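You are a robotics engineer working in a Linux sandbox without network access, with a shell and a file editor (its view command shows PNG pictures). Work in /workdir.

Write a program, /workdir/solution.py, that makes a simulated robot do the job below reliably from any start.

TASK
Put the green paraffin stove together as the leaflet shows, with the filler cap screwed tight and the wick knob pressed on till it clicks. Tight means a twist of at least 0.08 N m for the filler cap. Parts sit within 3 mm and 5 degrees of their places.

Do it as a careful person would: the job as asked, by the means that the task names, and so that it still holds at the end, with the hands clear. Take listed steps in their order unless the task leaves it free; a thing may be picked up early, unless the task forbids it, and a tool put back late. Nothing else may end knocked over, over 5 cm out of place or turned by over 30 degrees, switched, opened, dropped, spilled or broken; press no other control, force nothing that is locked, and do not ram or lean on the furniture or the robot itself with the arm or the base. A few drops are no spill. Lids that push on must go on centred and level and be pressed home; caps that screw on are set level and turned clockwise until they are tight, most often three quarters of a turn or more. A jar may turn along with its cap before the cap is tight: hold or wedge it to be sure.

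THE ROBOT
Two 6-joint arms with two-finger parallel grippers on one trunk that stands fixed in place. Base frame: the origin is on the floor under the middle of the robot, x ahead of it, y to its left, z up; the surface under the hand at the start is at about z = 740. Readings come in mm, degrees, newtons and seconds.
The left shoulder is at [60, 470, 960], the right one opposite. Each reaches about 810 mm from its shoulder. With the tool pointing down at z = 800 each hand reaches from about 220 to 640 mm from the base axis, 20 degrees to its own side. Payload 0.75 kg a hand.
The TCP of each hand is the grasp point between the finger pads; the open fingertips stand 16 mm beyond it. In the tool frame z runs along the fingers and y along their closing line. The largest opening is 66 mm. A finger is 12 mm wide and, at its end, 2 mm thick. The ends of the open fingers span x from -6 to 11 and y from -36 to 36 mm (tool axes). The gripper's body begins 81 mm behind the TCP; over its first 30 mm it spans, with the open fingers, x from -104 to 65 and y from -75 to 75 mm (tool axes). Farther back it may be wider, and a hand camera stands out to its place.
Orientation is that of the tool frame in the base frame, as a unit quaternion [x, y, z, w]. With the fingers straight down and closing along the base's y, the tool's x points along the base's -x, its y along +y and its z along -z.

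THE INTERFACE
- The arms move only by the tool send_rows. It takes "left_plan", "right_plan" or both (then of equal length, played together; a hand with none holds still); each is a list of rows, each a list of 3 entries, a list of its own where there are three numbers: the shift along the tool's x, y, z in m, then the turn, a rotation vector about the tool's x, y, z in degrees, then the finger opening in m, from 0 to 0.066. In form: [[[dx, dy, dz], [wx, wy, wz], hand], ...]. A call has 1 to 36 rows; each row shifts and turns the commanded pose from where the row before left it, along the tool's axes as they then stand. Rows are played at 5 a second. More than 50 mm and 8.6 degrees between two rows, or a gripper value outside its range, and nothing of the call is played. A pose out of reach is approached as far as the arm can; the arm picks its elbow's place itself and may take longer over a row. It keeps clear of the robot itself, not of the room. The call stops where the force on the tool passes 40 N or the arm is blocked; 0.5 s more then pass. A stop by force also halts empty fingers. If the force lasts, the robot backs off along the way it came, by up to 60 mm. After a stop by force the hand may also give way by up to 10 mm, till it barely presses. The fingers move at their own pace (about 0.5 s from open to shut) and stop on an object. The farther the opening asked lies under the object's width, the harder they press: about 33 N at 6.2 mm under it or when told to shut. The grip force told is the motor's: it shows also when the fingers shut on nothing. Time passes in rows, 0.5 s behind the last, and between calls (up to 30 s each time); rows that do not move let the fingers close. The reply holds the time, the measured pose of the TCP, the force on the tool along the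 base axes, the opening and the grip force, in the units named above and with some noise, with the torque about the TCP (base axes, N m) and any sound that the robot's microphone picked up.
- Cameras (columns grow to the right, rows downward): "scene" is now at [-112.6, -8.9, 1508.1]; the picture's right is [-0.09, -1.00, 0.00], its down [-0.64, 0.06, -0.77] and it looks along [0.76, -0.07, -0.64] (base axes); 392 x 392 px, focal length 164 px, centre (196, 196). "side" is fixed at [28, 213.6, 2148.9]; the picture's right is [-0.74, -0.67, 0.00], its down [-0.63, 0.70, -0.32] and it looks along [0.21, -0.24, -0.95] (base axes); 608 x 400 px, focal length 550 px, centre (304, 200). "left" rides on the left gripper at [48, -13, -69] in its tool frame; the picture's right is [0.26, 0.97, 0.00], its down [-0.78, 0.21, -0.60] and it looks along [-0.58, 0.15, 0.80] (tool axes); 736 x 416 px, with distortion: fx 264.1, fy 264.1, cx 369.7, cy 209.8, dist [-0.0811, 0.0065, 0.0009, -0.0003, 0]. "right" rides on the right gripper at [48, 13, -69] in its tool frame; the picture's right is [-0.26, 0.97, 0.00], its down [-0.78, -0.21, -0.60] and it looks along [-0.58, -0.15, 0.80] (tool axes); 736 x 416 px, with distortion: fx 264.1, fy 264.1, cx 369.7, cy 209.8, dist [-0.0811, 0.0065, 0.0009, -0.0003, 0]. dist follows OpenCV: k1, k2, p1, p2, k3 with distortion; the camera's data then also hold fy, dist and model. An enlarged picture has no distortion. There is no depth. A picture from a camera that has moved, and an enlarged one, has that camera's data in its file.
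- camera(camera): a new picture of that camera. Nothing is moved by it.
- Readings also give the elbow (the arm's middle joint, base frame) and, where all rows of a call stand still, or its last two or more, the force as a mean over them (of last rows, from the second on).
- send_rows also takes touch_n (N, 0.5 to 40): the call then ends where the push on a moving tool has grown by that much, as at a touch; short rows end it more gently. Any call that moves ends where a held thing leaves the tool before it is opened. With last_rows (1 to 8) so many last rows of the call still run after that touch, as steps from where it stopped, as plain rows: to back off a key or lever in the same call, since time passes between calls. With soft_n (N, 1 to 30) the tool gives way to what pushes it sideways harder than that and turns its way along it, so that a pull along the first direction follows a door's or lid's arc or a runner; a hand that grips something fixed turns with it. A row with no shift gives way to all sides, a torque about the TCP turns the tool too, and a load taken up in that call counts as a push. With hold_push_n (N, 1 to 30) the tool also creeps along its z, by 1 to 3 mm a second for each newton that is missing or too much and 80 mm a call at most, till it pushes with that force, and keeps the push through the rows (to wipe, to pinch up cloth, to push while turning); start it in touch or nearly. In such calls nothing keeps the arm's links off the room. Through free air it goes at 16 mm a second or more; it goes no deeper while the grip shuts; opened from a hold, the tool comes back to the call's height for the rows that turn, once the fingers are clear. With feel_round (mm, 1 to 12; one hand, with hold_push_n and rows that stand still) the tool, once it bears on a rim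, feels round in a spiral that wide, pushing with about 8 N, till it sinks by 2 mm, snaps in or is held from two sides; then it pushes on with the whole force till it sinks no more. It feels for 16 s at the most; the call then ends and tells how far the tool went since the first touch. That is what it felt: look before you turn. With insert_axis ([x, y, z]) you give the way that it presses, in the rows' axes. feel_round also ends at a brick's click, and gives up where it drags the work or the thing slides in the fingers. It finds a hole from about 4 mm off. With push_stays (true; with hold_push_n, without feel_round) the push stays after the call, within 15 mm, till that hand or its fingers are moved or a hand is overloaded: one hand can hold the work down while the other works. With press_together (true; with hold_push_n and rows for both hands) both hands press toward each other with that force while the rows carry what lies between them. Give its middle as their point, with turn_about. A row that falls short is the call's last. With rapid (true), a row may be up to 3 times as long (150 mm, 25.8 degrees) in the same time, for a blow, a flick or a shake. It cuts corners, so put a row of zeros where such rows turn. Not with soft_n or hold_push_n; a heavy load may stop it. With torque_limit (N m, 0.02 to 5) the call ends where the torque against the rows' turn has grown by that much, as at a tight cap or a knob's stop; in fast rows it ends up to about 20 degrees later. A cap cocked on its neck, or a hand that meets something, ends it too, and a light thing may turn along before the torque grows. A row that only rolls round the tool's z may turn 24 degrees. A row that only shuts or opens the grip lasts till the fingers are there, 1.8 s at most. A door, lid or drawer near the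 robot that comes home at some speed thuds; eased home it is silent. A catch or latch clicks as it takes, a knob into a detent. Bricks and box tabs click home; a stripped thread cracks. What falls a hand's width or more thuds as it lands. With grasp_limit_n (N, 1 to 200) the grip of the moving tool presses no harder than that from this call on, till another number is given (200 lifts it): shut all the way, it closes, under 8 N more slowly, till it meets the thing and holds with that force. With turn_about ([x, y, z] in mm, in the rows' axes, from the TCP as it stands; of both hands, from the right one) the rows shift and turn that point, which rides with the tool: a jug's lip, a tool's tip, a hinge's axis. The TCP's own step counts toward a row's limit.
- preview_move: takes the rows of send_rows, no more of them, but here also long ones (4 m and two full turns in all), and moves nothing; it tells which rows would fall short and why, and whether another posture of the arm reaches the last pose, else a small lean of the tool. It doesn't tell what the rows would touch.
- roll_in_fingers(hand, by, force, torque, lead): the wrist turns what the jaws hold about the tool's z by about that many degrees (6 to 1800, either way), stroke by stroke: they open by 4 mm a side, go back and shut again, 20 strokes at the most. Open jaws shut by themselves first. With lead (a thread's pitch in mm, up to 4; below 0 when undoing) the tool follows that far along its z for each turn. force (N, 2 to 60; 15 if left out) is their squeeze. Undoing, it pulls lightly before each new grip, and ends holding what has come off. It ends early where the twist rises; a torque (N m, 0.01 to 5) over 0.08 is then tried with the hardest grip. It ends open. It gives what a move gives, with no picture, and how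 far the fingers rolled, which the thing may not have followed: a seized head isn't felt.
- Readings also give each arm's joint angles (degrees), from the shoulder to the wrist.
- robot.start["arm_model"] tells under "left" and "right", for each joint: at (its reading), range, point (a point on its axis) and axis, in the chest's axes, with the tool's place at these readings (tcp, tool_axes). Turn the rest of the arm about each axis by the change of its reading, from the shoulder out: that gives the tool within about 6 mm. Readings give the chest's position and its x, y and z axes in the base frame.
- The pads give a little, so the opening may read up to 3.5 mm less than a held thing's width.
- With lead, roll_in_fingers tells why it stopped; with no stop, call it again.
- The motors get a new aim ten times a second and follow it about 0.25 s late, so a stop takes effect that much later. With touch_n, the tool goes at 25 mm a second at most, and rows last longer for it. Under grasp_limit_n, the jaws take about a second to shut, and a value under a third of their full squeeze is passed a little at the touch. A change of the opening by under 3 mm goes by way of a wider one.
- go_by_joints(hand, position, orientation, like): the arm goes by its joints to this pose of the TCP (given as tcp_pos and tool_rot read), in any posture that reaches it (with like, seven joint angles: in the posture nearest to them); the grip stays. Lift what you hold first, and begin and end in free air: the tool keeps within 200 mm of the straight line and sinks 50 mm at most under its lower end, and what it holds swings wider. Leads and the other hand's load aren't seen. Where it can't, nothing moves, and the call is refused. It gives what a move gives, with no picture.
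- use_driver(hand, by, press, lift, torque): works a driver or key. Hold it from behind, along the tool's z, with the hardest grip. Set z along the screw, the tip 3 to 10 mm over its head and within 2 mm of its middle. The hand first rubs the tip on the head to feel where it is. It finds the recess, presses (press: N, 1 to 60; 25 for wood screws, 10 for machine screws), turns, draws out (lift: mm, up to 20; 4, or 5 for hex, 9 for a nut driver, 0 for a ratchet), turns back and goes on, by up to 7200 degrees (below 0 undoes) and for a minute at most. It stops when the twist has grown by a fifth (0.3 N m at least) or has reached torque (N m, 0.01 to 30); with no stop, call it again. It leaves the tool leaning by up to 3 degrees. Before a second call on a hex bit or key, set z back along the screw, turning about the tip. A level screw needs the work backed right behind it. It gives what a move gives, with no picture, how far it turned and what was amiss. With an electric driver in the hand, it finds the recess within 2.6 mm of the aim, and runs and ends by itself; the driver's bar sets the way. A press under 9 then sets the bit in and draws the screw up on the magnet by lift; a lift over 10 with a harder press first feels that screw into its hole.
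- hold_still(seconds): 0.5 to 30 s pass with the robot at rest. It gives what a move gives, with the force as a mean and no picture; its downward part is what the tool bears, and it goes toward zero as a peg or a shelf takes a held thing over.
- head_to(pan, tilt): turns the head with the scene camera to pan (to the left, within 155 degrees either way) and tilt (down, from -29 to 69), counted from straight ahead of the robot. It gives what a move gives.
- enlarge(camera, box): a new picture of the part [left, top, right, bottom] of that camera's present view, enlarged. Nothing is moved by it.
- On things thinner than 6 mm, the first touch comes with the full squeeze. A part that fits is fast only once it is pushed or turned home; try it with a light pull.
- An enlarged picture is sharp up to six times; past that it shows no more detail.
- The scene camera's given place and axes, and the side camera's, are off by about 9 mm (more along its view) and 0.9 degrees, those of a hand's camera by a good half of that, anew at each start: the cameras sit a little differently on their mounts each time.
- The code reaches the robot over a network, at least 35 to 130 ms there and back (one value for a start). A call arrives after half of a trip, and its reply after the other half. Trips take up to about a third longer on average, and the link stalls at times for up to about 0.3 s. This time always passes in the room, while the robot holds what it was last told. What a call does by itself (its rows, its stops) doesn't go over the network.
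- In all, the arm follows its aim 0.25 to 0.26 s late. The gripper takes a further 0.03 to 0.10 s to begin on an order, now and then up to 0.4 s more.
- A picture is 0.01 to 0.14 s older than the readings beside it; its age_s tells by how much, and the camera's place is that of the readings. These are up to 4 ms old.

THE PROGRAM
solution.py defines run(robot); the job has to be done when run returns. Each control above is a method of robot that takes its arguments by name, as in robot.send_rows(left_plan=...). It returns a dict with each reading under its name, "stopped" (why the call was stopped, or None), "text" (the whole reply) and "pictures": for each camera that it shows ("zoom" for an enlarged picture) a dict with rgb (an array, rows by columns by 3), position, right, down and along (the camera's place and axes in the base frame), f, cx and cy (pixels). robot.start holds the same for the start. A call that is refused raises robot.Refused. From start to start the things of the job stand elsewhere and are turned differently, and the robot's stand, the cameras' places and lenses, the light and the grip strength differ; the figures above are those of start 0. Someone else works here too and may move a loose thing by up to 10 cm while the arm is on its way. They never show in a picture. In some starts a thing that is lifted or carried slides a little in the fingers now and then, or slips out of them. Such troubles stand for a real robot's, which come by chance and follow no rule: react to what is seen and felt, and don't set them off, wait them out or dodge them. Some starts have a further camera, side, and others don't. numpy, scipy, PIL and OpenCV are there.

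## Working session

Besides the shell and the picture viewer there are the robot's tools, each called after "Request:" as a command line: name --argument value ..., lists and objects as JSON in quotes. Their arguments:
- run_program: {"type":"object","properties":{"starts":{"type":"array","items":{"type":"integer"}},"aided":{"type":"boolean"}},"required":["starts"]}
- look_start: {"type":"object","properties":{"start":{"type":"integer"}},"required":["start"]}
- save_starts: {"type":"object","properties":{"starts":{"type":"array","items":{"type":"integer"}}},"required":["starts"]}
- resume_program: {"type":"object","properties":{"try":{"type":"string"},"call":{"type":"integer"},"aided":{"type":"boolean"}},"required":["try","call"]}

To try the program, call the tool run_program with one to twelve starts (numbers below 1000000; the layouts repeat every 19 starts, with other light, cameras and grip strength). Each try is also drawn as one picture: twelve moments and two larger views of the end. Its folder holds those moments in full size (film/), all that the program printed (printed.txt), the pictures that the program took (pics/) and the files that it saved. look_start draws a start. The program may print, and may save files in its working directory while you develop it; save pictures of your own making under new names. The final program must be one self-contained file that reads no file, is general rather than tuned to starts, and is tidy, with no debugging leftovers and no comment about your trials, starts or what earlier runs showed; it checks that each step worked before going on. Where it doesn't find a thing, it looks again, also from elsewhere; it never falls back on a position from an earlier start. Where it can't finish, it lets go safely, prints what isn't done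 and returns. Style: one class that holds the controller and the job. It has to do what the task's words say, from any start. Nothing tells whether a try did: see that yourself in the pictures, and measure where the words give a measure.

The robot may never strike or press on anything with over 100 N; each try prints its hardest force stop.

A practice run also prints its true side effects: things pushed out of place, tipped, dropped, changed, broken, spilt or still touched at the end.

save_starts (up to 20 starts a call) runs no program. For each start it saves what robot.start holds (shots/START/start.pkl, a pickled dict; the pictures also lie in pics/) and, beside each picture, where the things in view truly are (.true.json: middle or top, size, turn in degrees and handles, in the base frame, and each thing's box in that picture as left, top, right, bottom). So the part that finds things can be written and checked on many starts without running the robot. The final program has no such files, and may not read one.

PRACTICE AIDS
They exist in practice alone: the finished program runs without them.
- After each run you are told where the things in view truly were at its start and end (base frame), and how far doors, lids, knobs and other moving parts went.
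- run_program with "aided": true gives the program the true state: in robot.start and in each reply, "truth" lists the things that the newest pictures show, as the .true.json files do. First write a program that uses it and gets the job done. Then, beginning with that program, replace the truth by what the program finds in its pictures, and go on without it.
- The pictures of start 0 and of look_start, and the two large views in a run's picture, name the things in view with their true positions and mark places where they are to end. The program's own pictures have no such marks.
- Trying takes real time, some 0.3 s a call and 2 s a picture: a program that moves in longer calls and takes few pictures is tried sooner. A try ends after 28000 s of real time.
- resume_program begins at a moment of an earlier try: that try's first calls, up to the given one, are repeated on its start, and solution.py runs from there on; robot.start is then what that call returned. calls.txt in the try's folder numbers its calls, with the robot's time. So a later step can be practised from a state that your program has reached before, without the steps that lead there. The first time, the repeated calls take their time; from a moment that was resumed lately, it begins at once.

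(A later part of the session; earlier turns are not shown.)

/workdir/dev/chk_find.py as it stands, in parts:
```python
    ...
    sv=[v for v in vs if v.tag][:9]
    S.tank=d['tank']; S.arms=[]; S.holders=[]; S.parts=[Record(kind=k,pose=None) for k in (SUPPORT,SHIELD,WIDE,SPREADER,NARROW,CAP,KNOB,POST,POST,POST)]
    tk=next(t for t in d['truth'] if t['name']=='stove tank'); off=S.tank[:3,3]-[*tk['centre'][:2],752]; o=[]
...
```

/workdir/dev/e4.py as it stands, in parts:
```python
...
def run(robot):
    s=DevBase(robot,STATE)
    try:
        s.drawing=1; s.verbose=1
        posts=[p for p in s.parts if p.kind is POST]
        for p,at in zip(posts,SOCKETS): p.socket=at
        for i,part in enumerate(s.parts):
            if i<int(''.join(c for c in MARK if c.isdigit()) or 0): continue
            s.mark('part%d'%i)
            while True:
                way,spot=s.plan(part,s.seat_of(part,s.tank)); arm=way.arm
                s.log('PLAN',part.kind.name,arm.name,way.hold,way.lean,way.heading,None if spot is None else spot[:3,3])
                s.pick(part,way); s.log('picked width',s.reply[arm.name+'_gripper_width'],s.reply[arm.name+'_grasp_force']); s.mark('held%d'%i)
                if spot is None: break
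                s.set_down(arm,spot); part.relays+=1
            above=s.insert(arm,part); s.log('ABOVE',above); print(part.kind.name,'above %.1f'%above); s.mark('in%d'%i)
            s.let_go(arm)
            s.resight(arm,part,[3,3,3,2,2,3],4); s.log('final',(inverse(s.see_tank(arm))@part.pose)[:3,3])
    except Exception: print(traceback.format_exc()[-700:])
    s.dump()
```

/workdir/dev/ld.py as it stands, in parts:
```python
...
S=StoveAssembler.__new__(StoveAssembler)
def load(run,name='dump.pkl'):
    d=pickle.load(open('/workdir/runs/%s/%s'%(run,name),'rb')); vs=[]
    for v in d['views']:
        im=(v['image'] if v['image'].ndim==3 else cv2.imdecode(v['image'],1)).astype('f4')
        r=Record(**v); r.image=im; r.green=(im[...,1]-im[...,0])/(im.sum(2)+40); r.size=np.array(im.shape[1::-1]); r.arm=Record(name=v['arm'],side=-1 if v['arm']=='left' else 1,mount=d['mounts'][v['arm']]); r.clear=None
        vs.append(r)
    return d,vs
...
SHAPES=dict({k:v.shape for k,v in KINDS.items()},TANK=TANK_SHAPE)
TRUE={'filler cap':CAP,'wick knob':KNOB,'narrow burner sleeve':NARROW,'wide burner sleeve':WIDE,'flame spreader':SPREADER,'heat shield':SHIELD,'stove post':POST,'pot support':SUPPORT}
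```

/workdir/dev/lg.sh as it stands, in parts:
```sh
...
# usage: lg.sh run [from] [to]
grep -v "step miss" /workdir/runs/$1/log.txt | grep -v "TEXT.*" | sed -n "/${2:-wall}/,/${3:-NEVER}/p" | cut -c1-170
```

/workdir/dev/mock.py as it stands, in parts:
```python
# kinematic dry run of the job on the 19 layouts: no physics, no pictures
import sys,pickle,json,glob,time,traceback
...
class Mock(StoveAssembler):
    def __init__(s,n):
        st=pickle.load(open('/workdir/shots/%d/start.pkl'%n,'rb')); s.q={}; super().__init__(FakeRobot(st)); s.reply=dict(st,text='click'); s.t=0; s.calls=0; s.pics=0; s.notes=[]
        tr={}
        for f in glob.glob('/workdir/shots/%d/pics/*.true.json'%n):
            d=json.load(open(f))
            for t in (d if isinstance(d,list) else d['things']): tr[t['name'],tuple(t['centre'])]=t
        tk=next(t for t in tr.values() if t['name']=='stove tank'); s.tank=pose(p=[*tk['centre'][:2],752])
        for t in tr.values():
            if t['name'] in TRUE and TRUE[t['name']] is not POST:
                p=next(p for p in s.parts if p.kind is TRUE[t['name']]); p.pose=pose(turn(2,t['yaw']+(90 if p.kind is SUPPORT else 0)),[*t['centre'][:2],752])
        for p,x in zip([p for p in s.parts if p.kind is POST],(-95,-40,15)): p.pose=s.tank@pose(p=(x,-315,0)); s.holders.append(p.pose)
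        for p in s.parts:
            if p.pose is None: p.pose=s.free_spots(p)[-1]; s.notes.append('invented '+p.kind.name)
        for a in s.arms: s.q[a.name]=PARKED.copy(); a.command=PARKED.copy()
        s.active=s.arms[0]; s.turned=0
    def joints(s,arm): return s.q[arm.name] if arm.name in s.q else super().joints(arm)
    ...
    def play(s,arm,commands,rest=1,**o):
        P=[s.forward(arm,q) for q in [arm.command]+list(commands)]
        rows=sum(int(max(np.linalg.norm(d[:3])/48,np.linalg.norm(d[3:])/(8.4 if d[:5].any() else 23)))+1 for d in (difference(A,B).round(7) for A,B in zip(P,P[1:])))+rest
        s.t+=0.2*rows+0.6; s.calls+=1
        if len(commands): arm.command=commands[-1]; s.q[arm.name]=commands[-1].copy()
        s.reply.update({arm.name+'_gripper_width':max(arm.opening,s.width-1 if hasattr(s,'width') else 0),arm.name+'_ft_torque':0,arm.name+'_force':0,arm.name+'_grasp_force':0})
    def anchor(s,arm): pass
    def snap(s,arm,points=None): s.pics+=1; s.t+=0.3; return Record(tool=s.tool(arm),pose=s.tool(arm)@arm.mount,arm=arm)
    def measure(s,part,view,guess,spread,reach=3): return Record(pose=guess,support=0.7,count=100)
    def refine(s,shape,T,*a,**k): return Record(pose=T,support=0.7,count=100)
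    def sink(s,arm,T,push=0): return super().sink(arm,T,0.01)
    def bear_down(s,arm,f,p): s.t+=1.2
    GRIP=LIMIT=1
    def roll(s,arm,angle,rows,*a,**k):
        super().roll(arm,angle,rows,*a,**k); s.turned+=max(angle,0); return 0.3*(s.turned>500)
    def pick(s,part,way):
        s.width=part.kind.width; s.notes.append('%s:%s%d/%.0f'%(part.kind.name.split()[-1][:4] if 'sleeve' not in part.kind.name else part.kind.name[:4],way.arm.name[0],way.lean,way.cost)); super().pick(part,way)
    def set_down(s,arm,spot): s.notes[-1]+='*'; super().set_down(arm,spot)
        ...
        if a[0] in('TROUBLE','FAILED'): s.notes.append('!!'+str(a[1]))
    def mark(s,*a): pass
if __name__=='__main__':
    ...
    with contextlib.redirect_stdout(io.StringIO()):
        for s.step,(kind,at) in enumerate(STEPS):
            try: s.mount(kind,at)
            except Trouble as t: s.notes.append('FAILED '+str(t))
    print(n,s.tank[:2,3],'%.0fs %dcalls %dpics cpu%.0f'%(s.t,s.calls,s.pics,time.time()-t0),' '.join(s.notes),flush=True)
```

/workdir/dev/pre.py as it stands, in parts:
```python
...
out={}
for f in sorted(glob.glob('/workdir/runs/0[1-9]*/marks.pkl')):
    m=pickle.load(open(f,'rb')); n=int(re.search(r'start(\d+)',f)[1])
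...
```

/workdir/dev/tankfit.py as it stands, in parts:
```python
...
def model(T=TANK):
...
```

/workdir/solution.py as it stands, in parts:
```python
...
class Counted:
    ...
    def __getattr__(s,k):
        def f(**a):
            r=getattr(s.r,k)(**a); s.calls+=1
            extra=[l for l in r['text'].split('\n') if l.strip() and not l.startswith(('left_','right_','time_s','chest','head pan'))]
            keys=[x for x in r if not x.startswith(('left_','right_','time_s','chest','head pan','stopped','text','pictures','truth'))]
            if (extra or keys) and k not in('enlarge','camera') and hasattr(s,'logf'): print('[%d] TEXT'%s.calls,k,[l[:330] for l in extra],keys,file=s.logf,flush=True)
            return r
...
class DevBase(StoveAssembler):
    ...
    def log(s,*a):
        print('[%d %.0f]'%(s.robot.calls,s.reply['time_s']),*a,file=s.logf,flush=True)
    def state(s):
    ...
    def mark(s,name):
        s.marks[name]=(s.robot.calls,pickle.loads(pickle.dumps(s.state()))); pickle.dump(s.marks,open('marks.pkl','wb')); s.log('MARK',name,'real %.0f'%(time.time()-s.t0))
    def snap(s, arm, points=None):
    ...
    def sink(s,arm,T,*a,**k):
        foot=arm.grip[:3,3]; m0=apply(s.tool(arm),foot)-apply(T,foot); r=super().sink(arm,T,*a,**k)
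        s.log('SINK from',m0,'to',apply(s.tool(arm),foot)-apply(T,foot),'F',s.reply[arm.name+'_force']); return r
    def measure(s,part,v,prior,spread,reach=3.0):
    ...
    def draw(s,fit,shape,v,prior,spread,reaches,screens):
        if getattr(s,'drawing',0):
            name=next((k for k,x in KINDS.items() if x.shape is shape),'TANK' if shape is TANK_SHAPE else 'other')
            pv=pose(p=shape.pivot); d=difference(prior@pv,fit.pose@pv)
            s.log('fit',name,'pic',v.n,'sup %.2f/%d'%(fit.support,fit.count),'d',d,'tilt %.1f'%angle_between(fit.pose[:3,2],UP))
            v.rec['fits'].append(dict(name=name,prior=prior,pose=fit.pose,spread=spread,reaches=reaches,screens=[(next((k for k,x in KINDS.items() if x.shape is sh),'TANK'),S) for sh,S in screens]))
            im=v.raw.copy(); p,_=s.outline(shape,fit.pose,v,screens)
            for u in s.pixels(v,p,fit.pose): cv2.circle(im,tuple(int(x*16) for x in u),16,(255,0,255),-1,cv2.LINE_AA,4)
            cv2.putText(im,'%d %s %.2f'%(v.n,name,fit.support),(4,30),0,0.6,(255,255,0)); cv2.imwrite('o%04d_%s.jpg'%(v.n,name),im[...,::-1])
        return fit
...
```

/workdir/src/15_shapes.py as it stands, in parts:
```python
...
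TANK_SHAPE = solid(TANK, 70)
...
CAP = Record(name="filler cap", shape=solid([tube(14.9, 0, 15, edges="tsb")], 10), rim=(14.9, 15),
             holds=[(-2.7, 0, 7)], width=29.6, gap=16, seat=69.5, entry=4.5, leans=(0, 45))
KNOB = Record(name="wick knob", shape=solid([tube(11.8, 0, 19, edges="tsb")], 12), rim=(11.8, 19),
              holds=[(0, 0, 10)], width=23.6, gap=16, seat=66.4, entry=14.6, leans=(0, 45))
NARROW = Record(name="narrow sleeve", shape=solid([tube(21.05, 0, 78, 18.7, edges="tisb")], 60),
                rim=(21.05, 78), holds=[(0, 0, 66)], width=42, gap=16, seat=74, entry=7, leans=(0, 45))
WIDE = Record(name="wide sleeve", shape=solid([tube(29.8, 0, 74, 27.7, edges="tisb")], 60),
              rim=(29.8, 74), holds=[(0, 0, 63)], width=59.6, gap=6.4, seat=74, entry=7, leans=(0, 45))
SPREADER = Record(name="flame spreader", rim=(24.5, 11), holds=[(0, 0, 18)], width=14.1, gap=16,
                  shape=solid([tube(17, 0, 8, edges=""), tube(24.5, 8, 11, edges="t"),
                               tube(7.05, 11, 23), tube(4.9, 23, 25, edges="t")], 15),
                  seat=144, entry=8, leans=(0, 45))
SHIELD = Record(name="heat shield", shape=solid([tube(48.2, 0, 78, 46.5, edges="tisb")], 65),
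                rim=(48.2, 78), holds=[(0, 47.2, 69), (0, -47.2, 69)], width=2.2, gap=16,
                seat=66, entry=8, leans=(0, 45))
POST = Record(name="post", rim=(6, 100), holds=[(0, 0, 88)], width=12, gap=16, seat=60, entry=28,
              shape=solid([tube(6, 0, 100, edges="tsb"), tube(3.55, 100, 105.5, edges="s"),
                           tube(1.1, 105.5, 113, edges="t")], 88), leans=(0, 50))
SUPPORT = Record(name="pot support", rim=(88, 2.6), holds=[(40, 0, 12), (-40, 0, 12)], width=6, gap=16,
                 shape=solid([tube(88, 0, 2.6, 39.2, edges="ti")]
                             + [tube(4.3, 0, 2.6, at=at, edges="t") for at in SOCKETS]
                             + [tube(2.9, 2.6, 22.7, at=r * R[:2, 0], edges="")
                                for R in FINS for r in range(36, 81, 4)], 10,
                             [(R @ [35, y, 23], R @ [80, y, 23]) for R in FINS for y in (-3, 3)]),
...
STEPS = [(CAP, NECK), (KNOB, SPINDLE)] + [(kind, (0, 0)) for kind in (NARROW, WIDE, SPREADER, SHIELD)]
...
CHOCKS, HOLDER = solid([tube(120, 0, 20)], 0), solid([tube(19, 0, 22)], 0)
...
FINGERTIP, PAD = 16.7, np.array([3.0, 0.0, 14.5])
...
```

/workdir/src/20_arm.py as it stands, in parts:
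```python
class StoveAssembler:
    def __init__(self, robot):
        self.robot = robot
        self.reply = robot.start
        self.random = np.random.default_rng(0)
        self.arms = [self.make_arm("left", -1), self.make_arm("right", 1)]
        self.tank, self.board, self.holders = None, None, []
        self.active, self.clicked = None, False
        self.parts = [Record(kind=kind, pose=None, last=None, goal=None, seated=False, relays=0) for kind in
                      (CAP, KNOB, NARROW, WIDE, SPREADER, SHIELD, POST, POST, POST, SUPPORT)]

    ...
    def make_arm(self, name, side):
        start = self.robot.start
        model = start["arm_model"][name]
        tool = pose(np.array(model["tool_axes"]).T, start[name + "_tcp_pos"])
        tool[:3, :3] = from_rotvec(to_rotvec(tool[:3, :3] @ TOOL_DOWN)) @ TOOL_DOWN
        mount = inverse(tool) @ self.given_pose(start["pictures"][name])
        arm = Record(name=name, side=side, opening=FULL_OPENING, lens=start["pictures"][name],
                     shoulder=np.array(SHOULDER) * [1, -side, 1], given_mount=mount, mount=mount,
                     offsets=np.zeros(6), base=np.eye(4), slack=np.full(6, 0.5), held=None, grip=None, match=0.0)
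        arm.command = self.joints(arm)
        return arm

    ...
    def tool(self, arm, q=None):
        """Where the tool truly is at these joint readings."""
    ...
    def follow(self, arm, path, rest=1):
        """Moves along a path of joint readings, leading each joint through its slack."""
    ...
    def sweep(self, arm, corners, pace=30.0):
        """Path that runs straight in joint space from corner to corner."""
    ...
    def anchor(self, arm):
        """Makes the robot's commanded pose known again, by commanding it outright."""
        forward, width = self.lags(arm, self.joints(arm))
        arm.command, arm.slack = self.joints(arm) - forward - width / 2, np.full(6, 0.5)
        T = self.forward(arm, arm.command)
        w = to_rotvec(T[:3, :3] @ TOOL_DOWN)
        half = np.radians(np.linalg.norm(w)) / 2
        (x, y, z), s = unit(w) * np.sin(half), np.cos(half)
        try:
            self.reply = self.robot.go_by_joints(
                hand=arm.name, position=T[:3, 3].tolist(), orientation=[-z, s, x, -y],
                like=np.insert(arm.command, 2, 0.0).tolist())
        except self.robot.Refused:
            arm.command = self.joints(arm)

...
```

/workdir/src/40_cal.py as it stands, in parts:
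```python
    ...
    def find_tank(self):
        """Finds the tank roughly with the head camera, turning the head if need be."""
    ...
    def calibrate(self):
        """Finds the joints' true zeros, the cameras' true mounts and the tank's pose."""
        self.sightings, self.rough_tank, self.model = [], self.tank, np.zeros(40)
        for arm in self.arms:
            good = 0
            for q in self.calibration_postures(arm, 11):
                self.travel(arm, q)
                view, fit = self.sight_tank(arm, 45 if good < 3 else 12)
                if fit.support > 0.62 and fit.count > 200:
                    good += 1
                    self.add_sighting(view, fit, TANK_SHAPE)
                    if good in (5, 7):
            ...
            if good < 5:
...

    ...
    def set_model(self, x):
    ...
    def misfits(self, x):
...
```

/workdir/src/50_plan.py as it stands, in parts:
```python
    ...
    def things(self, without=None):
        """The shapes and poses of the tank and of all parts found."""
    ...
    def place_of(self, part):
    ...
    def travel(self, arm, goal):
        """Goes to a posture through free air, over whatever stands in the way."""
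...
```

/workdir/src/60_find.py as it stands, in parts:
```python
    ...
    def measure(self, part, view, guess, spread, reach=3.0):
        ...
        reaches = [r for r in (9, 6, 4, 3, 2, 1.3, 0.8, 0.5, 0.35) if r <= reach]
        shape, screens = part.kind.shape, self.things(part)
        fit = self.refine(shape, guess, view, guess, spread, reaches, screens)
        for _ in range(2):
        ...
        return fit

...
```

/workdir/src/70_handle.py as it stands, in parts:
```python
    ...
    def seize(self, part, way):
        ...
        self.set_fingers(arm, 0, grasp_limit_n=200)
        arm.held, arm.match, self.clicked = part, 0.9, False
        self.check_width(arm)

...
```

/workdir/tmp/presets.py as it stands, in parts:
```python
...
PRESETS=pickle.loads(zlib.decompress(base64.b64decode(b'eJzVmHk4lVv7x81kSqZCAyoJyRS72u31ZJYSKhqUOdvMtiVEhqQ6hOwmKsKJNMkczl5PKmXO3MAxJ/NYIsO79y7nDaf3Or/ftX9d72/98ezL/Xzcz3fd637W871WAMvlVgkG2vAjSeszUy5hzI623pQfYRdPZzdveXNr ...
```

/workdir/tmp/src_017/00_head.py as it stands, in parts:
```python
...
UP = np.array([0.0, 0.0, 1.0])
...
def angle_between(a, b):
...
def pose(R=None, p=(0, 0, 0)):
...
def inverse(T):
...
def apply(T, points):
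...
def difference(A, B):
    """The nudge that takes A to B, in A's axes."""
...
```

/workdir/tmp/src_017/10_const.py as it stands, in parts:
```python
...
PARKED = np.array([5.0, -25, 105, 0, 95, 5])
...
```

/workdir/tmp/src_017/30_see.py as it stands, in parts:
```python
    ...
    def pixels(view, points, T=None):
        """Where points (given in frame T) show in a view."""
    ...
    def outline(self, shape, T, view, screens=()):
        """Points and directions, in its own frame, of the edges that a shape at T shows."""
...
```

```bash
cd /workdir; cat dev/ld.py; cat > dev/dev_tail.py <<'EOF'

# ---- development aids
import pickle, time, traceback, base64, os
np.set_printoptions(precision=2, suppress=True, linewidth=170)
KINDS=dict(CAP=CAP,KNOB=KNOB,NARROW=NARROW,WIDE=WIDE,SPREADER=SPREADER,SHIELD=SHIELD,POST=POST,SUPPORT=SUPPORT)
TRUE={'filler cap':CAP,'wick knob':KNOB,'narrow burner sleeve':NARROW,'wide burner sleeve':WIDE,'flame spreader':SPREADER,'heat shield':SHIELD,'stove post':POST,'pot support':SUPPORT}
class Counted:
    def __init__(s,robot,n=0): s.r=robot; s.calls=n; s.start=dict(robot.start); s.Refused=robot.Refused
    def __getattr__(s,k):
        def f(**a):
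            r=getattr(s.r,k)(**a); s.calls+=1
            extra=[l for l in r['text'].split('\n') if l.strip() and not l.startswith(('left','right','time_s','chest','head pan','stops so far'))]
            if extra and k not in('enlarge','camera','head_to','go_by_joints') and hasattr(s,'logf'): print('[%d] SAID'%s.calls,k,[l[:130] for l in extra],file=s.logf,flush=True)
            return r
        return f
class DevBase(StoveAssembler):
    def __init__(s, robot, state=None):
        s.views=[]; s.k=0; s.step=-1; s.inner=0; s.drawing=0; s.verbose=0; s.truth=robot.start.get('truth'); s.trace=[]; s.logf=open('log.txt','w'); print('wall',time.strftime('%X'),file=s.logf); s.t0=time.time(); s.marks={}
        robot=Counted(robot,CALL if state else 0); robot.logf=s.logf
        if state:
            robot.start=dict(robot.hold_still(seconds=0.5),arm_model=state['arm_model'],pictures=state['pictures'])
        super().__init__(robot)
        if state: s.restore(state)
    def log(s,*a):
        print('[%d %.0f]'%(s.robot.calls,s.reply['time_s']),*a,file=s.logf,flush=True)
    KEYS=('tank','board','model','rough_tank','holders','clicked')
    def state(s):
        st={k:v for k,v in s.__dict__.items() if k in s.KEYS}
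        st['arms']=[{k:v for k,v in a.__dict__.items() if k not in('lens','held')} for a in s.arms]
        st['held']=[None if a.held is None else [p is a.held for p in s.parts].index(True) for a in s.arms]
        st['parts']=[{k:v for k,v in p.__dict__.items() if k!='kind'} for p in s.parts]
        st['active']=None if s.active is None else int(s.active is s.arms[1])
        st['arm_model']=s.robot.start['arm_model']
        st['pictures']={k:dict(v,rgb=np.zeros(v['rgb'].shape[:2]+(0,),'u1')) for k,v in s.robot.start['pictures'].items()}
        return st
    def restore(s,st):
        for k in s.KEYS:
            if k in st: setattr(s,k,st[k])
        if s.board is None: s.board=s.tank
        for p,d in zip(s.parts,st['parts']): p.__dict__.update(d)
        for a,d,h in zip(s.arms,st['arms'],st['held']): a.__dict__.update(d); a.held=None if h is None else s.parts[h]
        s.active=None if st['active'] is None else s.arms[st['active']]
    def mark(s,name):
        while name in s.marks: name+='x'
        s.marks[name]=(s.robot.calls,pickle.loads(pickle.dumps(s.state()))); pickle.dump(s.marks,open('marks.pkl','wb')); s.log('MARK',name,'real %.0f'%(time.time()-s.t0))
    def snap(s, arm, points=None):
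        v=super().snap(arm, points); v.n=s.robot.calls; v.raw=np.clip(v.image+.5,0,255).astype('u1'); s.views.append(dict(image=v.raw,f=v.f,centre=v.centre,pose=v.pose,tool=v.tool,q=v.q,arm=arm.name,opening=v.opening,n=v.n,tag=None,fits=[])); v.rec=s.views[-1]; return v
    def play(s,arm,commands,rest=1,**o):
        try: super().play(arm,commands,rest,**o)
        finally:
            R=s.reply; s.trace.append(dict(n=s.robot.calls,t=R['time_s'],arm=arm.name,cmd=arm.command,q=s.joints(arm),tool=s.tool(arm),F=R[arm.name+'_force'],M=R[arm.name+'_ft_torque'],w=R[arm.name+'_gripper_width'],g=R[arm.name+'_grasp_force'],rows=len(commands)))
    def step_to(s,arm,T,point=PAD,*a,**k):
        super().step_to(arm,T,point,*a,**k); t=s.trace[-1]; t['goal']=T; t['point']=point; t['miss']=apply(s.tool(arm),point)-apply(T,point)
        if s.verbose: s.log('  step miss',t['miss'],'lag',t['q']-t['cmd'])
    def sink(s,arm,T,*a,**k):
        foot=arm.grip[:3,3]; m0=apply(s.tool(arm),foot)-apply(T,foot); super().sink(arm,T,*a,**k)
        s.log('SINK from',m0,'to',apply(s.tool(arm),foot)-apply(T,foot),'F',s.reply[arm.name+'_force'])
    def quiet(s,f,*a):
        s.inner+=1
        try: return f(*a)
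        finally: s.inner-=1
    def measure(s,part,v,prior,spread,reach=3.0):
        fit=s.quiet(super().measure,part,v,prior,spread,reach); return s.draw(fit,part.kind.shape,v,prior,spread,reach,s.things(part))
    def measure_held(s,part,v,grip,expected):
        fit=s.quiet(super().measure_held,part,v,grip,expected); return s.draw(fit,part.kind.shape,v,v.tool@grip,'held',expected,s.things(part))
    def refine(s,shape,T,v,prior,spread,reaches,screens=()):
        fit=super().refine(shape,T,v,prior,spread,reaches,screens)
        return s.draw(fit,shape,v,prior,spread,reaches,screens)
    def confirm(s,*a): return s.quiet(super().confirm,*a)
    def draw(s,fit,shape,v,prior,spread,reaches,screens):
        if s.drawing and not s.inner:
            name=next((k for k,x in KINDS.items() if x.shape is shape),'TANK' if shape is TANK_SHAPE else 'other')
            pv=pose(p=shape.pivot); d=difference(prior@pv,fit.pose@pv)
            s.log('held' if isinstance(spread,str) else 'fit',name,'pic',v.n,'sup %.2f/%d'%(fit.support,fit.count),'d',d.round(1),'tilt %.1f'%angle_between(fit.pose[:3,2],UP))
            v.rec['fits'].append(dict(name=name,prior=prior,pose=fit.pose,spread=spread,reaches=reaches,screens=[(next((k for k,x in KINDS.items() if x.shape is sh),'TANK'),S) for sh,S in screens]))
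            im=v.raw.copy(); p,_=s.outline(shape,fit.pose,v,screens)
            for u in s.pixels(v,p,fit.pose): cv2.circle(im,tuple(int(x*16) for x in u),16,(255,0,255),-1,cv2.LINE_AA,4)
            cv2.putText(im,'%d %s %.2f'%(v.n,name,fit.support),(4,30),0,0.6,(255,255,0)); cv2.imwrite('o%04d_%s.jpg'%(v.n,name),im[...,::-1])
        return fit
    def dump(s):
        keep=[dict(v,image=cv2.imencode('.png',v['image'])[1]) for v in s.views if v['tag'] or v['fits']]
        pickle.dump(dict(views=keep,tank=s.tank,board=s.board,model=getattr(s,'model',None),mounts={a.name:a.mount for a in s.arms},trace=s.trace,truth=s.truth),open('dump.pkl','wb'))
    def calibrate(s):
        super().calibrate(); s.log('cal',s.tank[:3,3],np.linalg.norm(s.misfits(s.model),axis=1).round(1)); s.log(s.model[4:].reshape(2,18).round(1)); s.mark('cal')
    def setup(s):
        for a in s.arms:
            s.anchor(a); s.follow(a,s.sweep(a,[s.joints(a),PARKED]))
        s.find_tank(); s.calibrate()
    def pick(s,part,way):
        s.log('PICK',part.kind.name,way.arm.name,way.hold,way.lean,way.heading,'at',part.pose[:3,3]); super().pick(part,way); a=way.arm
        s.log('picked width',s.reply[a.name+'_gripper_width'],s.reply[a.name+'_grasp_force'],'grip',a.grip[:3,3]); s.mark('held%d'%s.step)
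    def set_down(s,arm,spot): s.log('RELAY',spot[:3,3]); super().set_down(arm,spot)
    def view_field(s,*a):
        v=super().view_field(*a); v.rec['tag']=('survey',); return v
    def locate(s,part,views):
        super().locate(part,views); s.log('LOCATE',part.kind.name,None if part.pose is None else part.pose[:3,3])
    def find_parts(s):
        first='survey' not in s.marks and s.step<=0; super().find_parts()
        if first: s.mark('survey')
    def bear_down(s,arm,force):
        super().bear_down(arm,force); s.log('  bear',force,'foot',apply(inverse(s.tank)@s.tool(arm),arm.grip[:3,3]),'F',s.reply[arm.name+'_force'])
    def preset(s,st):
        for a in s.arms:
            s.anchor(a); s.follow(a,s.sweep(a,[s.joints(a),PARKED]))
        s.rough_tank,s.model=st['rough_tank'],st['model']; s.set_model(s.model); s.active=s.arms[1]
        for p,d in zip(s.parts,st['parts']): p.pose=d['pose']
        s.holders=[p.pose for p in s.parts if p.kind is POST and p.pose is not None]
    def enter(s,arm,T):
        r=super().enter(arm,T); s.log('ENTER',r,apply(s.tool(arm),arm.grip[:3,3])-apply(T,arm.grip[:3,3]),'tilt %.1f'%angle_between((s.tool(arm)@arm.grip)[:3,2],UP)); return r
    def drive_home(s,arm,place):
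        r=super().drive_home(arm,place); s.log('HOME',r,'clicked',s.clicked,s.place_of(arm.held)[:3,3]-place[:3,3]); return r
    def roll(s,arm,angle,pace,**o):
        r=super().roll(arm,angle,pace,**o); s.log('  roll %.0f'%angle,'q6 %.1f'%s.joints(arm)[5],'Mz',r,'w',s.reply[arm.name+'_gripper_width'],'z %.1f'%apply(inverse(s.tank)@s.tool(arm),arm.grip[:3,3])[2]); return r
    def stroke(s,arm):
        r=super().stroke(arm); s.log('STROKE',r); return r
    def inspect(s,arm,part,seat):
        try: super().inspect(arm,part,seat)
        finally:
            if part.pose is not None: s.log('INSPECT',part.kind.name,(inverse(s.tank@seat)@part.pose)[:3,3],'tilt %.1f'%angle_between(part.pose[:3,2],UP))
    def mount(s,step):
        s.step=step; s.mark('part%d'%step); r=super().mount(step); s.log('MOUNTED',step,r); return r
    def fit(s,kind,seat):
        try: super().fit(kind,seat)
        except Trouble as t: s.log('TROUBLE',t); raise
    def back_off(s,*a):
        try: super().back_off(*a)
        except Trouble as t: s.log('TROUBLE in back_off',t); raise
EOF
cat > dev/e7.py <<'EOF'
def run(robot):
    key=np.array([v for a in('left','right') for v in robot.start['pictures'][a]['position']])
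    n=next((n for n,p in PRESETS.items() if np.abs(key-p['key']).max()<0.5),None)
    s=DevBase(robot); s.log('preset',n)
    try:
        if n is None: s.setup()
        else: s.preset(PRESETS[n])
        s.drawing=1; s.verbose=1
        for step in range(10):
            if not s.mount(step): print('FAILED',step); break
        s.travel(s.active,PARKED)
    except Exception: print(traceback.format_exc()[-700:]); s.log(traceback.format_exc())
    s.dump()
EOF
python3 - <<'EOF'
import re
s=open('/workdir/dev/mock.py').read()
s=s.replace("s.tank=pose(p=[*tk['centre'][:2],752])","s.tank=s.board=pose(p=[*tk['centre'][:2],752])")
s=s.replace("arm.name+'_ft_torque':0,","arm.name+'_ft_torque':[0,0,0.3*(s.turned>900)],")
s=s.replace("def bear_down(s,arm,f,p): s.t+=1.2","def bear_down(s,arm,f): s.t+=1.2; s.clicked=True")
s=s.replace("""    def roll(s,arm,angle,rows,*a,**k):
        super().roll(arm,angle,rows,*a,**k); s.turned+=max(angle,0); return 0.3*(s.turned>500)""","""    def roll(s,arm,angle,rows,*a,**k):
        s.turned+=max(angle,0)
        if angle>0 and arm.held is not None: arm.grip=pose(p=(0,0,angle*6.2/900))@arm.grip
        return super().roll(arm,angle,rows,*a,**k)""")
s=s.replace("""        for s.step,(kind,at) in enumerate(STEPS):
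            try: s.mount(kind,at)
            except Trouble as t: s.notes.append('FAILED '+str(t))""","""        for s.step in range(10):
            if not s.mount(s.step): s.notes.append('FAILED'); break""")
s=s.replace("""    def mark(s,*a): pass""","""    def fit(s,*a):
        try: super().fit(*a)
        except Trouble as t: s.notes.append('!!'+str(t)); raise""")
s=s.replace("Record(pose=guess,support=0.7,count=100)","Record(pose=guess,support=0.9,count=100)")
open('/workdir/dev/mock.py','w').write(s)
s=open('/workdir/dev/chk_find.py').read()
s=s.replace("S.tank=d['tank'];","S.tank=S.board=d['tank'];").replace("Record(kind=k,pose=None)","Record(kind=k,pose=None,goal=None)")
open('/workdir/dev/chk_find.py','w').write(s)
EOF
(timeout 500 python3 dev/mock.py 0 7 2>&1 | tail -20) & timeout 500 python3 dev/chk_find.py 016_start0 016_start12 017_start9 2>&1 | tail; wait
```

```text
import pickle,sys,glob,numpy as np,cv2
sys.path.insert(0,'/workdir/dev')
from mont import mont
src=''.join(open(f).read() for f in sorted(glob.glob('/workdir/src/[0-8]*.py')))
exec(src)
np.set_printoptions(precision=2,suppress=True,linewidth=170)
S=StoveAssembler.__new__(StoveAssembler)
def load(run,name='dump.pkl'):
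    d=pickle.load(open('/workdir/runs/%s/%s'%(run,name),'rb')); vs=[]
    for v in d['views']:
        im=(v['image'] if v['image'].ndim==3 else cv2.imdecode(v['image'],1)).astype('f4')
        r=Record(**v); r.image=im; r.green=(im[...,1]-im[...,0])/(im.sum(2)+40); r.size=np.array(im.shape[1::-1]); r.arm=Record(name=v['arm'],side=-1 if v['arm']=='left' else 1,mount=d['mounts'][v['arm']]); r.clear=None
        vs.append(r)
    return d,vs
def overlay(view,items,gain=1,rad=1):
    im=np.clip(view.image*gain,0,255).astype('u1').copy()
    for shape,T,col in items:
        p,_=S.outline(shape,T,view)
        for u in S.pixels(view,p,T): cv2.circle(im,tuple(int(v*16) for v in u),int(16*rad),col,-1,cv2.LINE_AA,4)
    return im
KINDS=dict(CAP=CAP,KNOB=KNOB,NARROW=NARROW,WIDE=WIDE,SPREADER=SPREADER,SHIELD=SHIELD,POST=POST,SUPPORT=SUPPORT)
SHAPES=dict({k:v.shape for k,v in KINDS.items()},TANK=TANK_SHAPE)
TRUE={'filler cap':CAP,'wick knob':KNOB,'narrow burner sleeve':NARROW,'wide burner sleeve':WIDE,'flame spreader':SPREADER,'heat shield':SHIELD,'stove post':POST,'pot support':SUPPORT}
0 [425. -30.] 564s 389calls 90pics cpu6 cap:r0/12 knob:r15/12 narr:l15/5 wide:l20/9 spre:r10/4 shie:r0/3 post:r20/6 post:r15/5 post:r0/3 supp:l20/6
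7 [525. 170.] 768s 518calls 108pics cpu19 cap:l10/4* cap:l0/3 knob:r30/13* knob:l20/7 narr:l20/5 wide:l5/4 spre:r15/13* spre:l15/5 shie:r45/22* shie:l35/18 post:l40/11 post:r0/3* post:l0/3 post:r0/4* post:l0/3 supp:l0/3
016_start0 13s pot su 0.73+0.74|-; heat s 0.69+0.73|-; wide s 0.60+0.78|-; flame  0.67+0.64|-; narrow 0.61+0.69|-; filler 0.69+0.87|-; wick k 0.47+0.56|0.34+0.37; post 0.51+0.66|0.38+0.16; post 0.52+0.61|0.38+0.16; post 0.43+0.58|0.38+0.16
016_start12 8s pot su 0.68+0.71|-; heat s 0.70+0.73|-; wide s 0.64+0.83|-; flame  0.53+0.65|-; narrow 0.59+0.76|-; filler 0.73+0.87|-; wick k 0.67+0.75|-; post 0.52+0.74|-; post 0.50+0.64|0.38+0.09; post 0.41+0.68|0.34+0.39
017_start9 12s pot su 0.72+0.69|-; heat s 0.50+0.64|0.39+0.13; wide s 0.68+0.67|-; flame  0.68+0.72|-; narrow 0.48+0.61|0.59+0.27; filler 0.55+0.76|-; wick k 0.65+0.78|-; post 0.57+0.61|-; post 0.48+0.50|0.34+0.20; post 0.36+0.51|0.34+0.20
```

```bash
cd /workdir; python3 - <<'EOF'
def sub(f,a,b):
    s=open('/workdir/src/'+f).read(); assert s.count(a)==1,(f,a,s.count(a)); open('/workdir/src/'+f,'w').write(s.replace(a,b))
sub('20_arm.py','''        self.parts = [Record(kind=kind, pose=None, last=None, goal=None, seated=False, relays=0) for kind in
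                      (CAP, KNOB, NARROW, WIDE, SPREADER, SHIELD, POST, POST, POST, SUPPORT)]''','''        self.parts = [Record(kind=kind, pose=None, last=None, goal=None, in_holder=kind is POST,
                             seated=False, relays=0) for kind, _ in STEPS]''')
sub('60_find.py','''        shape, screens = part.kind.shape, self.things(part)
''','''        shape, screens = part.kind.shape, self.things(part) + [(HOLDER, guess)] * part.in_holder
''')
sub('70_handle.py','''        arm.held, arm.match, self.clicked = part, 0.9, False
''','''        arm.held, arm.match, part.in_holder, self.clicked = part, 0.9, False, False
''')
EOF
sed -i 's/Record(kind=k,pose=None,goal=None)/Record(kind=k,pose=None,goal=None,in_holder=k is POST)/' dev/chk_find.py
timeout 500 python3 dev/chk_find.py 016_start0 016_start12 017_start9 2>&1 | sed 's/.*wick/wick/'; python3 dev/pre.py; dev/mk.sh tmp/presets.py dev/e7.py
```

```text
wick k 0.47+0.56|0.34+0.37; post 0.52+0.70|-; post 0.51+0.68|-; post 0.43+0.64|0.38+0.19
wick k 0.67+0.75|-; post 0.52+0.72|-; post 0.50+0.69|-; post 0.41+0.75|0.38+0.14
wick k 0.65+0.78|-; post 0.57+0.60|-; post 0.48+0.61|0.34+0.21; post 0.36+0.69|0.34+0.21
3 /workdir/runs/010_start3/marks.pkl (np.float64(293.5), np.float64(81.9), np.float64(1058.2), np.float64(309.4), np.float64(-205.5), np.float64(1122.5)) 10
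3 /workdir/runs/014_start3/marks.pkl (np.float64(293.5), np.float64(81.9), np.float64(1058.2), np.float64(309.4), np.float64(-205.5), np.float64(1122.5)) 10
0 /workdir/runs/016_start0/marks.pkl (np.float64(304.8), np.float64(24.2), np.float64(1078.4), np.float64(307.8), np.float64(-300.6), np.float64(1102.0)) 10
12 /workdir/runs/016_start12/marks.pkl (np.float64(239.9), np.float64(27.1), np.float64(1111.4), np.float64(335.0), np.float64(-274.4), np.float64(1127.8)) 10
7 /workdir/runs/016_start7/marks.pkl (np.float64(285.1), np.float64(109.1), np.float64(1058.1), np.float64(272.8), np.float64(-137.5), np.float64(1105.9)) 0
9 /workdir/runs/016_start9/marks.pkl (np.float64(327.7), np.float64(288.4), np.float64(1085.3), np.float64(297.0), np.float64(-69.0), np.float64(1059.0)) 0
0 /workdir/runs/017_start0/marks.pkl (np.float64(304.8), np.float64(24.2), np.float64(1078.4), np.float64(307.8), np.float64(-300.6), np.float64(1102.0)) 10
12 /workdir/runs/017_start12/marks.pkl (np.float64(239.9), np.float64(27.1), np.float64(1111.4), np.float64(335.0), np.float64(-274.4), np.float64(1127.8)) 10
3 /workdir/runs/017_start3/marks.pkl (np.float64(293.5), np.float64(81.9), np.float64(1058.2), np.float64(309.4), np.float64(-205.5), np.float64(1122.5)) 10
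9 /workdir/runs/017_start9/marks.pkl (np.float64(327.7), np.float64(288.4), np.float64(1085.3), np.float64(297.0), np.float64(-69.0), np.float64(1059.0)) 10
```

Request:
run_program --starts '[0,7,9,12]' --aided true

```text
start 0: the program ran to its end; ended at 924 s after 896 calls; force stops 0; side effects: none; picture: runs/018_start0/film.png
truly, at the start (base frame, mm): narrow burner sleeve middle [353.0, 226.0, 791.0], turned -135.0 degrees; wide burner sleeve middle [344.0, 310.0, 789.0], turned -172.0 degrees; flame spreader middle [573.0, -147.0, 764.0], turned -104.0 degrees; heat shield middle [557.0, -292.0, 791.0], turned 112.0 degrees; stove post middle [330.0, -345.0, 808.0], turned -90.0 degrees; stove post middle [385.0, -345.0, 808.0], turned -90.0 degrees; stove post middle [440.0, -345.0, 808.0], turned -90.0 degrees; pot support middle [527.0, 206.0, 763.0], turned 7.0 degrees; filler cap middle [282.0, -330.0, 759.0], turned -73.0 degrees; wick knob middle [392.0, -376.0, 761.0], turned 85.0 degrees; stove tank middle [425.0, -30.0, 796.0], turned -90.0 degrees; stove work board middle [445.0, -30.0, 756.0], turned -90.0 degrees
truly, at the end (base frame, mm): narrow burner sleeve middle [424.0, -31.0, 865.0], turned -148.0 degrees; wide burner sleeve middle [424.0, -30.0, 863.0], turned -45.0 degrees; flame spreader middle [424.0, -32.0, 908.0], turned -99.0 degrees; heat shield middle [424.0, -30.0, 857.0], turned 103.0 degrees; stove post middle [388.0, -93.0, 868.0], turned -63.0 degrees; stove post middle [496.0, -31.0, 868.0], turned -66.0 degrees; stove post middle [388.0, 31.0, 868.0], turned -103.0 degrees; pot support middle [423.0, -32.0, 924.0], turned 30.0 degrees; filler cap middle [342.0, -31.0, 823.0], turned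 150.0 degrees; wick knob middle [466.0, -103.0, 828.0], turned 43.0 degrees
post: a pose is out of the right arm's reach
post: the post can't be set down as it is held
post: a pose is out of the left arm's reach

start 7: the program ran to its end; ended at 1100 s after 876 calls; force stops 0; side effects: none; picture: runs/018_start7/film.png
truly, at the start (base frame, mm): narrow burner sleeve middle [677.0, 289.0, 791.0], turned 17.0 degrees; wide burner sleeve middle [405.0, 430.0, 789.0], turned 18.0 degrees; flame spreader middle [552.0, -67.0, 764.0], turned -98.0 degrees; heat shield middle [666.0, -33.0, 791.0], turned 108.0 degrees; stove post middle [430.0, -145.0, 808.0], turned -90.0 degrees; stove post middle [485.0, -145.0, 808.0], turned -90.0 degrees; stove post middle [540.0, -145.0, 808.0], turned -90.0 degrees; pot support middle [562.0, 469.0, 763.0], turned 165.0 degrees; filler cap middle [388.0, -26.0, 759.0], turned -122.0 degrees; wick knob middle [647.0, -135.0, 761.0], turned 178.0 degrees; stove tank middle [525.0, 170.0, 796.0], turned -90.0 degrees; stove work board middle [545.0, 170.0, 756.0], turned -90.0 degrees
truly, at the end (base frame, mm): narrow burner sleeve middle [523.0, 171.0, 865.0], turned -5.0 degrees; wide burner sleeve middle [524.0, 171.0, 863.0], turned -6.0 degrees; flame spreader middle [523.0, 172.0, 908.0], turned -75.0 degrees; heat shield middle [523.0, 171.0, 857.0], turned 74.0 degrees; stove post middle [596.0, 169.0, 869.0], turned -61.0 degrees; stove post middle [489.0, 234.0, 868.0], turned -69.0 degrees; stove post middle [486.0, 109.0, 868.0], turned -126.0 degrees; pot support middle [524.0, 171.0, 924.0], turned 148.0 degrees; filler cap middle [442.0, 173.0, 823.0], turned -125.0 degrees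; wick knob middle [564.0, 98.0, 828.0], turned -170.0 degrees

start 9: the program ran to its end; ended at 752 s after 683 calls; force stops 0; side effects: none; picture: runs/018_start9/film.png
truly, at the start (base frame, mm): narrow burner sleeve middle [624.0, 293.0, 791.0], turned -159.0 degrees; wide burner sleeve middle [380.0, 487.0, 789.0], turned 125.0 degrees; flame spreader middle [329.0, -66.0, 764.0], turned -84.0 degrees; heat shield middle [594.0, 40.0, 791.0], turned 178.0 degrees; stove post middle [380.0, -45.0, 808.0], turned -90.0 degrees; stove post middle [435.0, -45.0, 808.0], turned -90.0 degrees; stove post middle [490.0, -45.0, 808.0], turned -90.0 degrees; pot support middle [562.0, 568.0, 763.0], turned 26.0 degrees; filler cap middle [624.0, 219.0, 759.0], turned 110.0 degrees; wick knob middle [330.0, 105.0, 761.0], turned 39.0 degrees; stove tank middle [475.0, 270.0, 796.0], turned -90.0 degrees; stove work board middle [495.0, 270.0, 756.0], turned -90.0 degrees
truly, at the end (base frame, mm): narrow burner sleeve middle [474.0, 270.0, 865.0], turned -148.0 degrees; wide burner sleeve middle [474.0, 270.0, 863.0], turned 100.0 degrees; flame spreader middle [473.0, 270.0, 908.0], turned -79.0 degrees; heat shield middle [475.0, 270.0, 857.0], turned -161.0 degrees; stove post middle [546.0, 268.0, 868.0], turned -49.0 degrees; stove post middle [440.0, 333.0, 868.0], turned -62.0 degrees; stove post middle [437.0, 208.0, 868.0], turned -74.0 degrees; pot support middle [474.0, 270.0, 923.0], turned 28.0 degrees; filler cap middle [392.0, 272.0, 823.0], turned 31.0 degrees; wick knob middle [514.0, 197.0, 828.0], turned 56.0 degrees; stove tank middle [474.0, 270.0, 796.0], turned -91.0 degrees

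start 12: the program ran to its end; ended at 852 s after 727 calls; force stops 0; side effects: none; picture: runs/018_start12/film.png
truly, at the start (base frame, mm): narrow burner sleeve middle [380.0, 190.0, 791.0], turned 83.0 degrees; wide burner sleeve middle [517.0, 179.0, 789.0], turned -97.0 degrees; flame spreader middle [326.0, 55.0, 764.0], turned 91.0 degrees; heat shield middle [547.0, -159.0, 791.0], turned -172.0 degrees; stove post middle [380.0, -295.0, 808.0], turned -90.0 degrees; stove post middle [435.0, -295.0, 808.0], turned -90.0 degrees; stove post middle [490.0, -295.0, 808.0], turned -90.0 degrees; pot support middle [589.0, 328.0, 763.0], turned 91.0 degrees; filler cap middle [448.0, -154.0, 759.0], turned 106.0 degrees; wick knob middle [435.0, -258.0, 761.0], turned -79.0 degrees; stove tank middle [475.0, 20.0, 796.0], turned -90.0 degrees; stove work board middle [495.0, 20.0, 756.0], turned -90.0 degrees
truly, at the end (base frame, mm): narrow burner sleeve middle [474.0, 19.0, 865.0], turned 71.0 degrees; wide burner sleeve middle [473.0, 20.0, 863.0], turned -109.0 degrees; flame spreader middle [474.0, 19.0, 908.0], turned 103.0 degrees; heat shield middle [473.0, 20.0, 857.0], turned -133.0 degrees; stove post middle [545.0, 19.0, 868.0], turned 64.0 degrees; stove post middle [439.0, 83.0, 868.0], turned 172.0 degrees; stove post middle [437.0, -42.0, 868.0], turned -63.0 degrees; pot support middle [474.0, 21.0, 923.0], turned 149.0 degrees; filler cap middle [392.0, 21.0, 823.0], turned -122.0 degrees; wick knob middle [514.0, -53.0, 828.0], turned 59.0 degrees
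truly, parts that move: yellow box inner wall turns from 90 (shut) to 0 (open) degrees: 0 at the start, 0 to 0 on the way, 0 at the end
post: a pose is out of the right arm's reach
post: the post can't be set down as it is held
```

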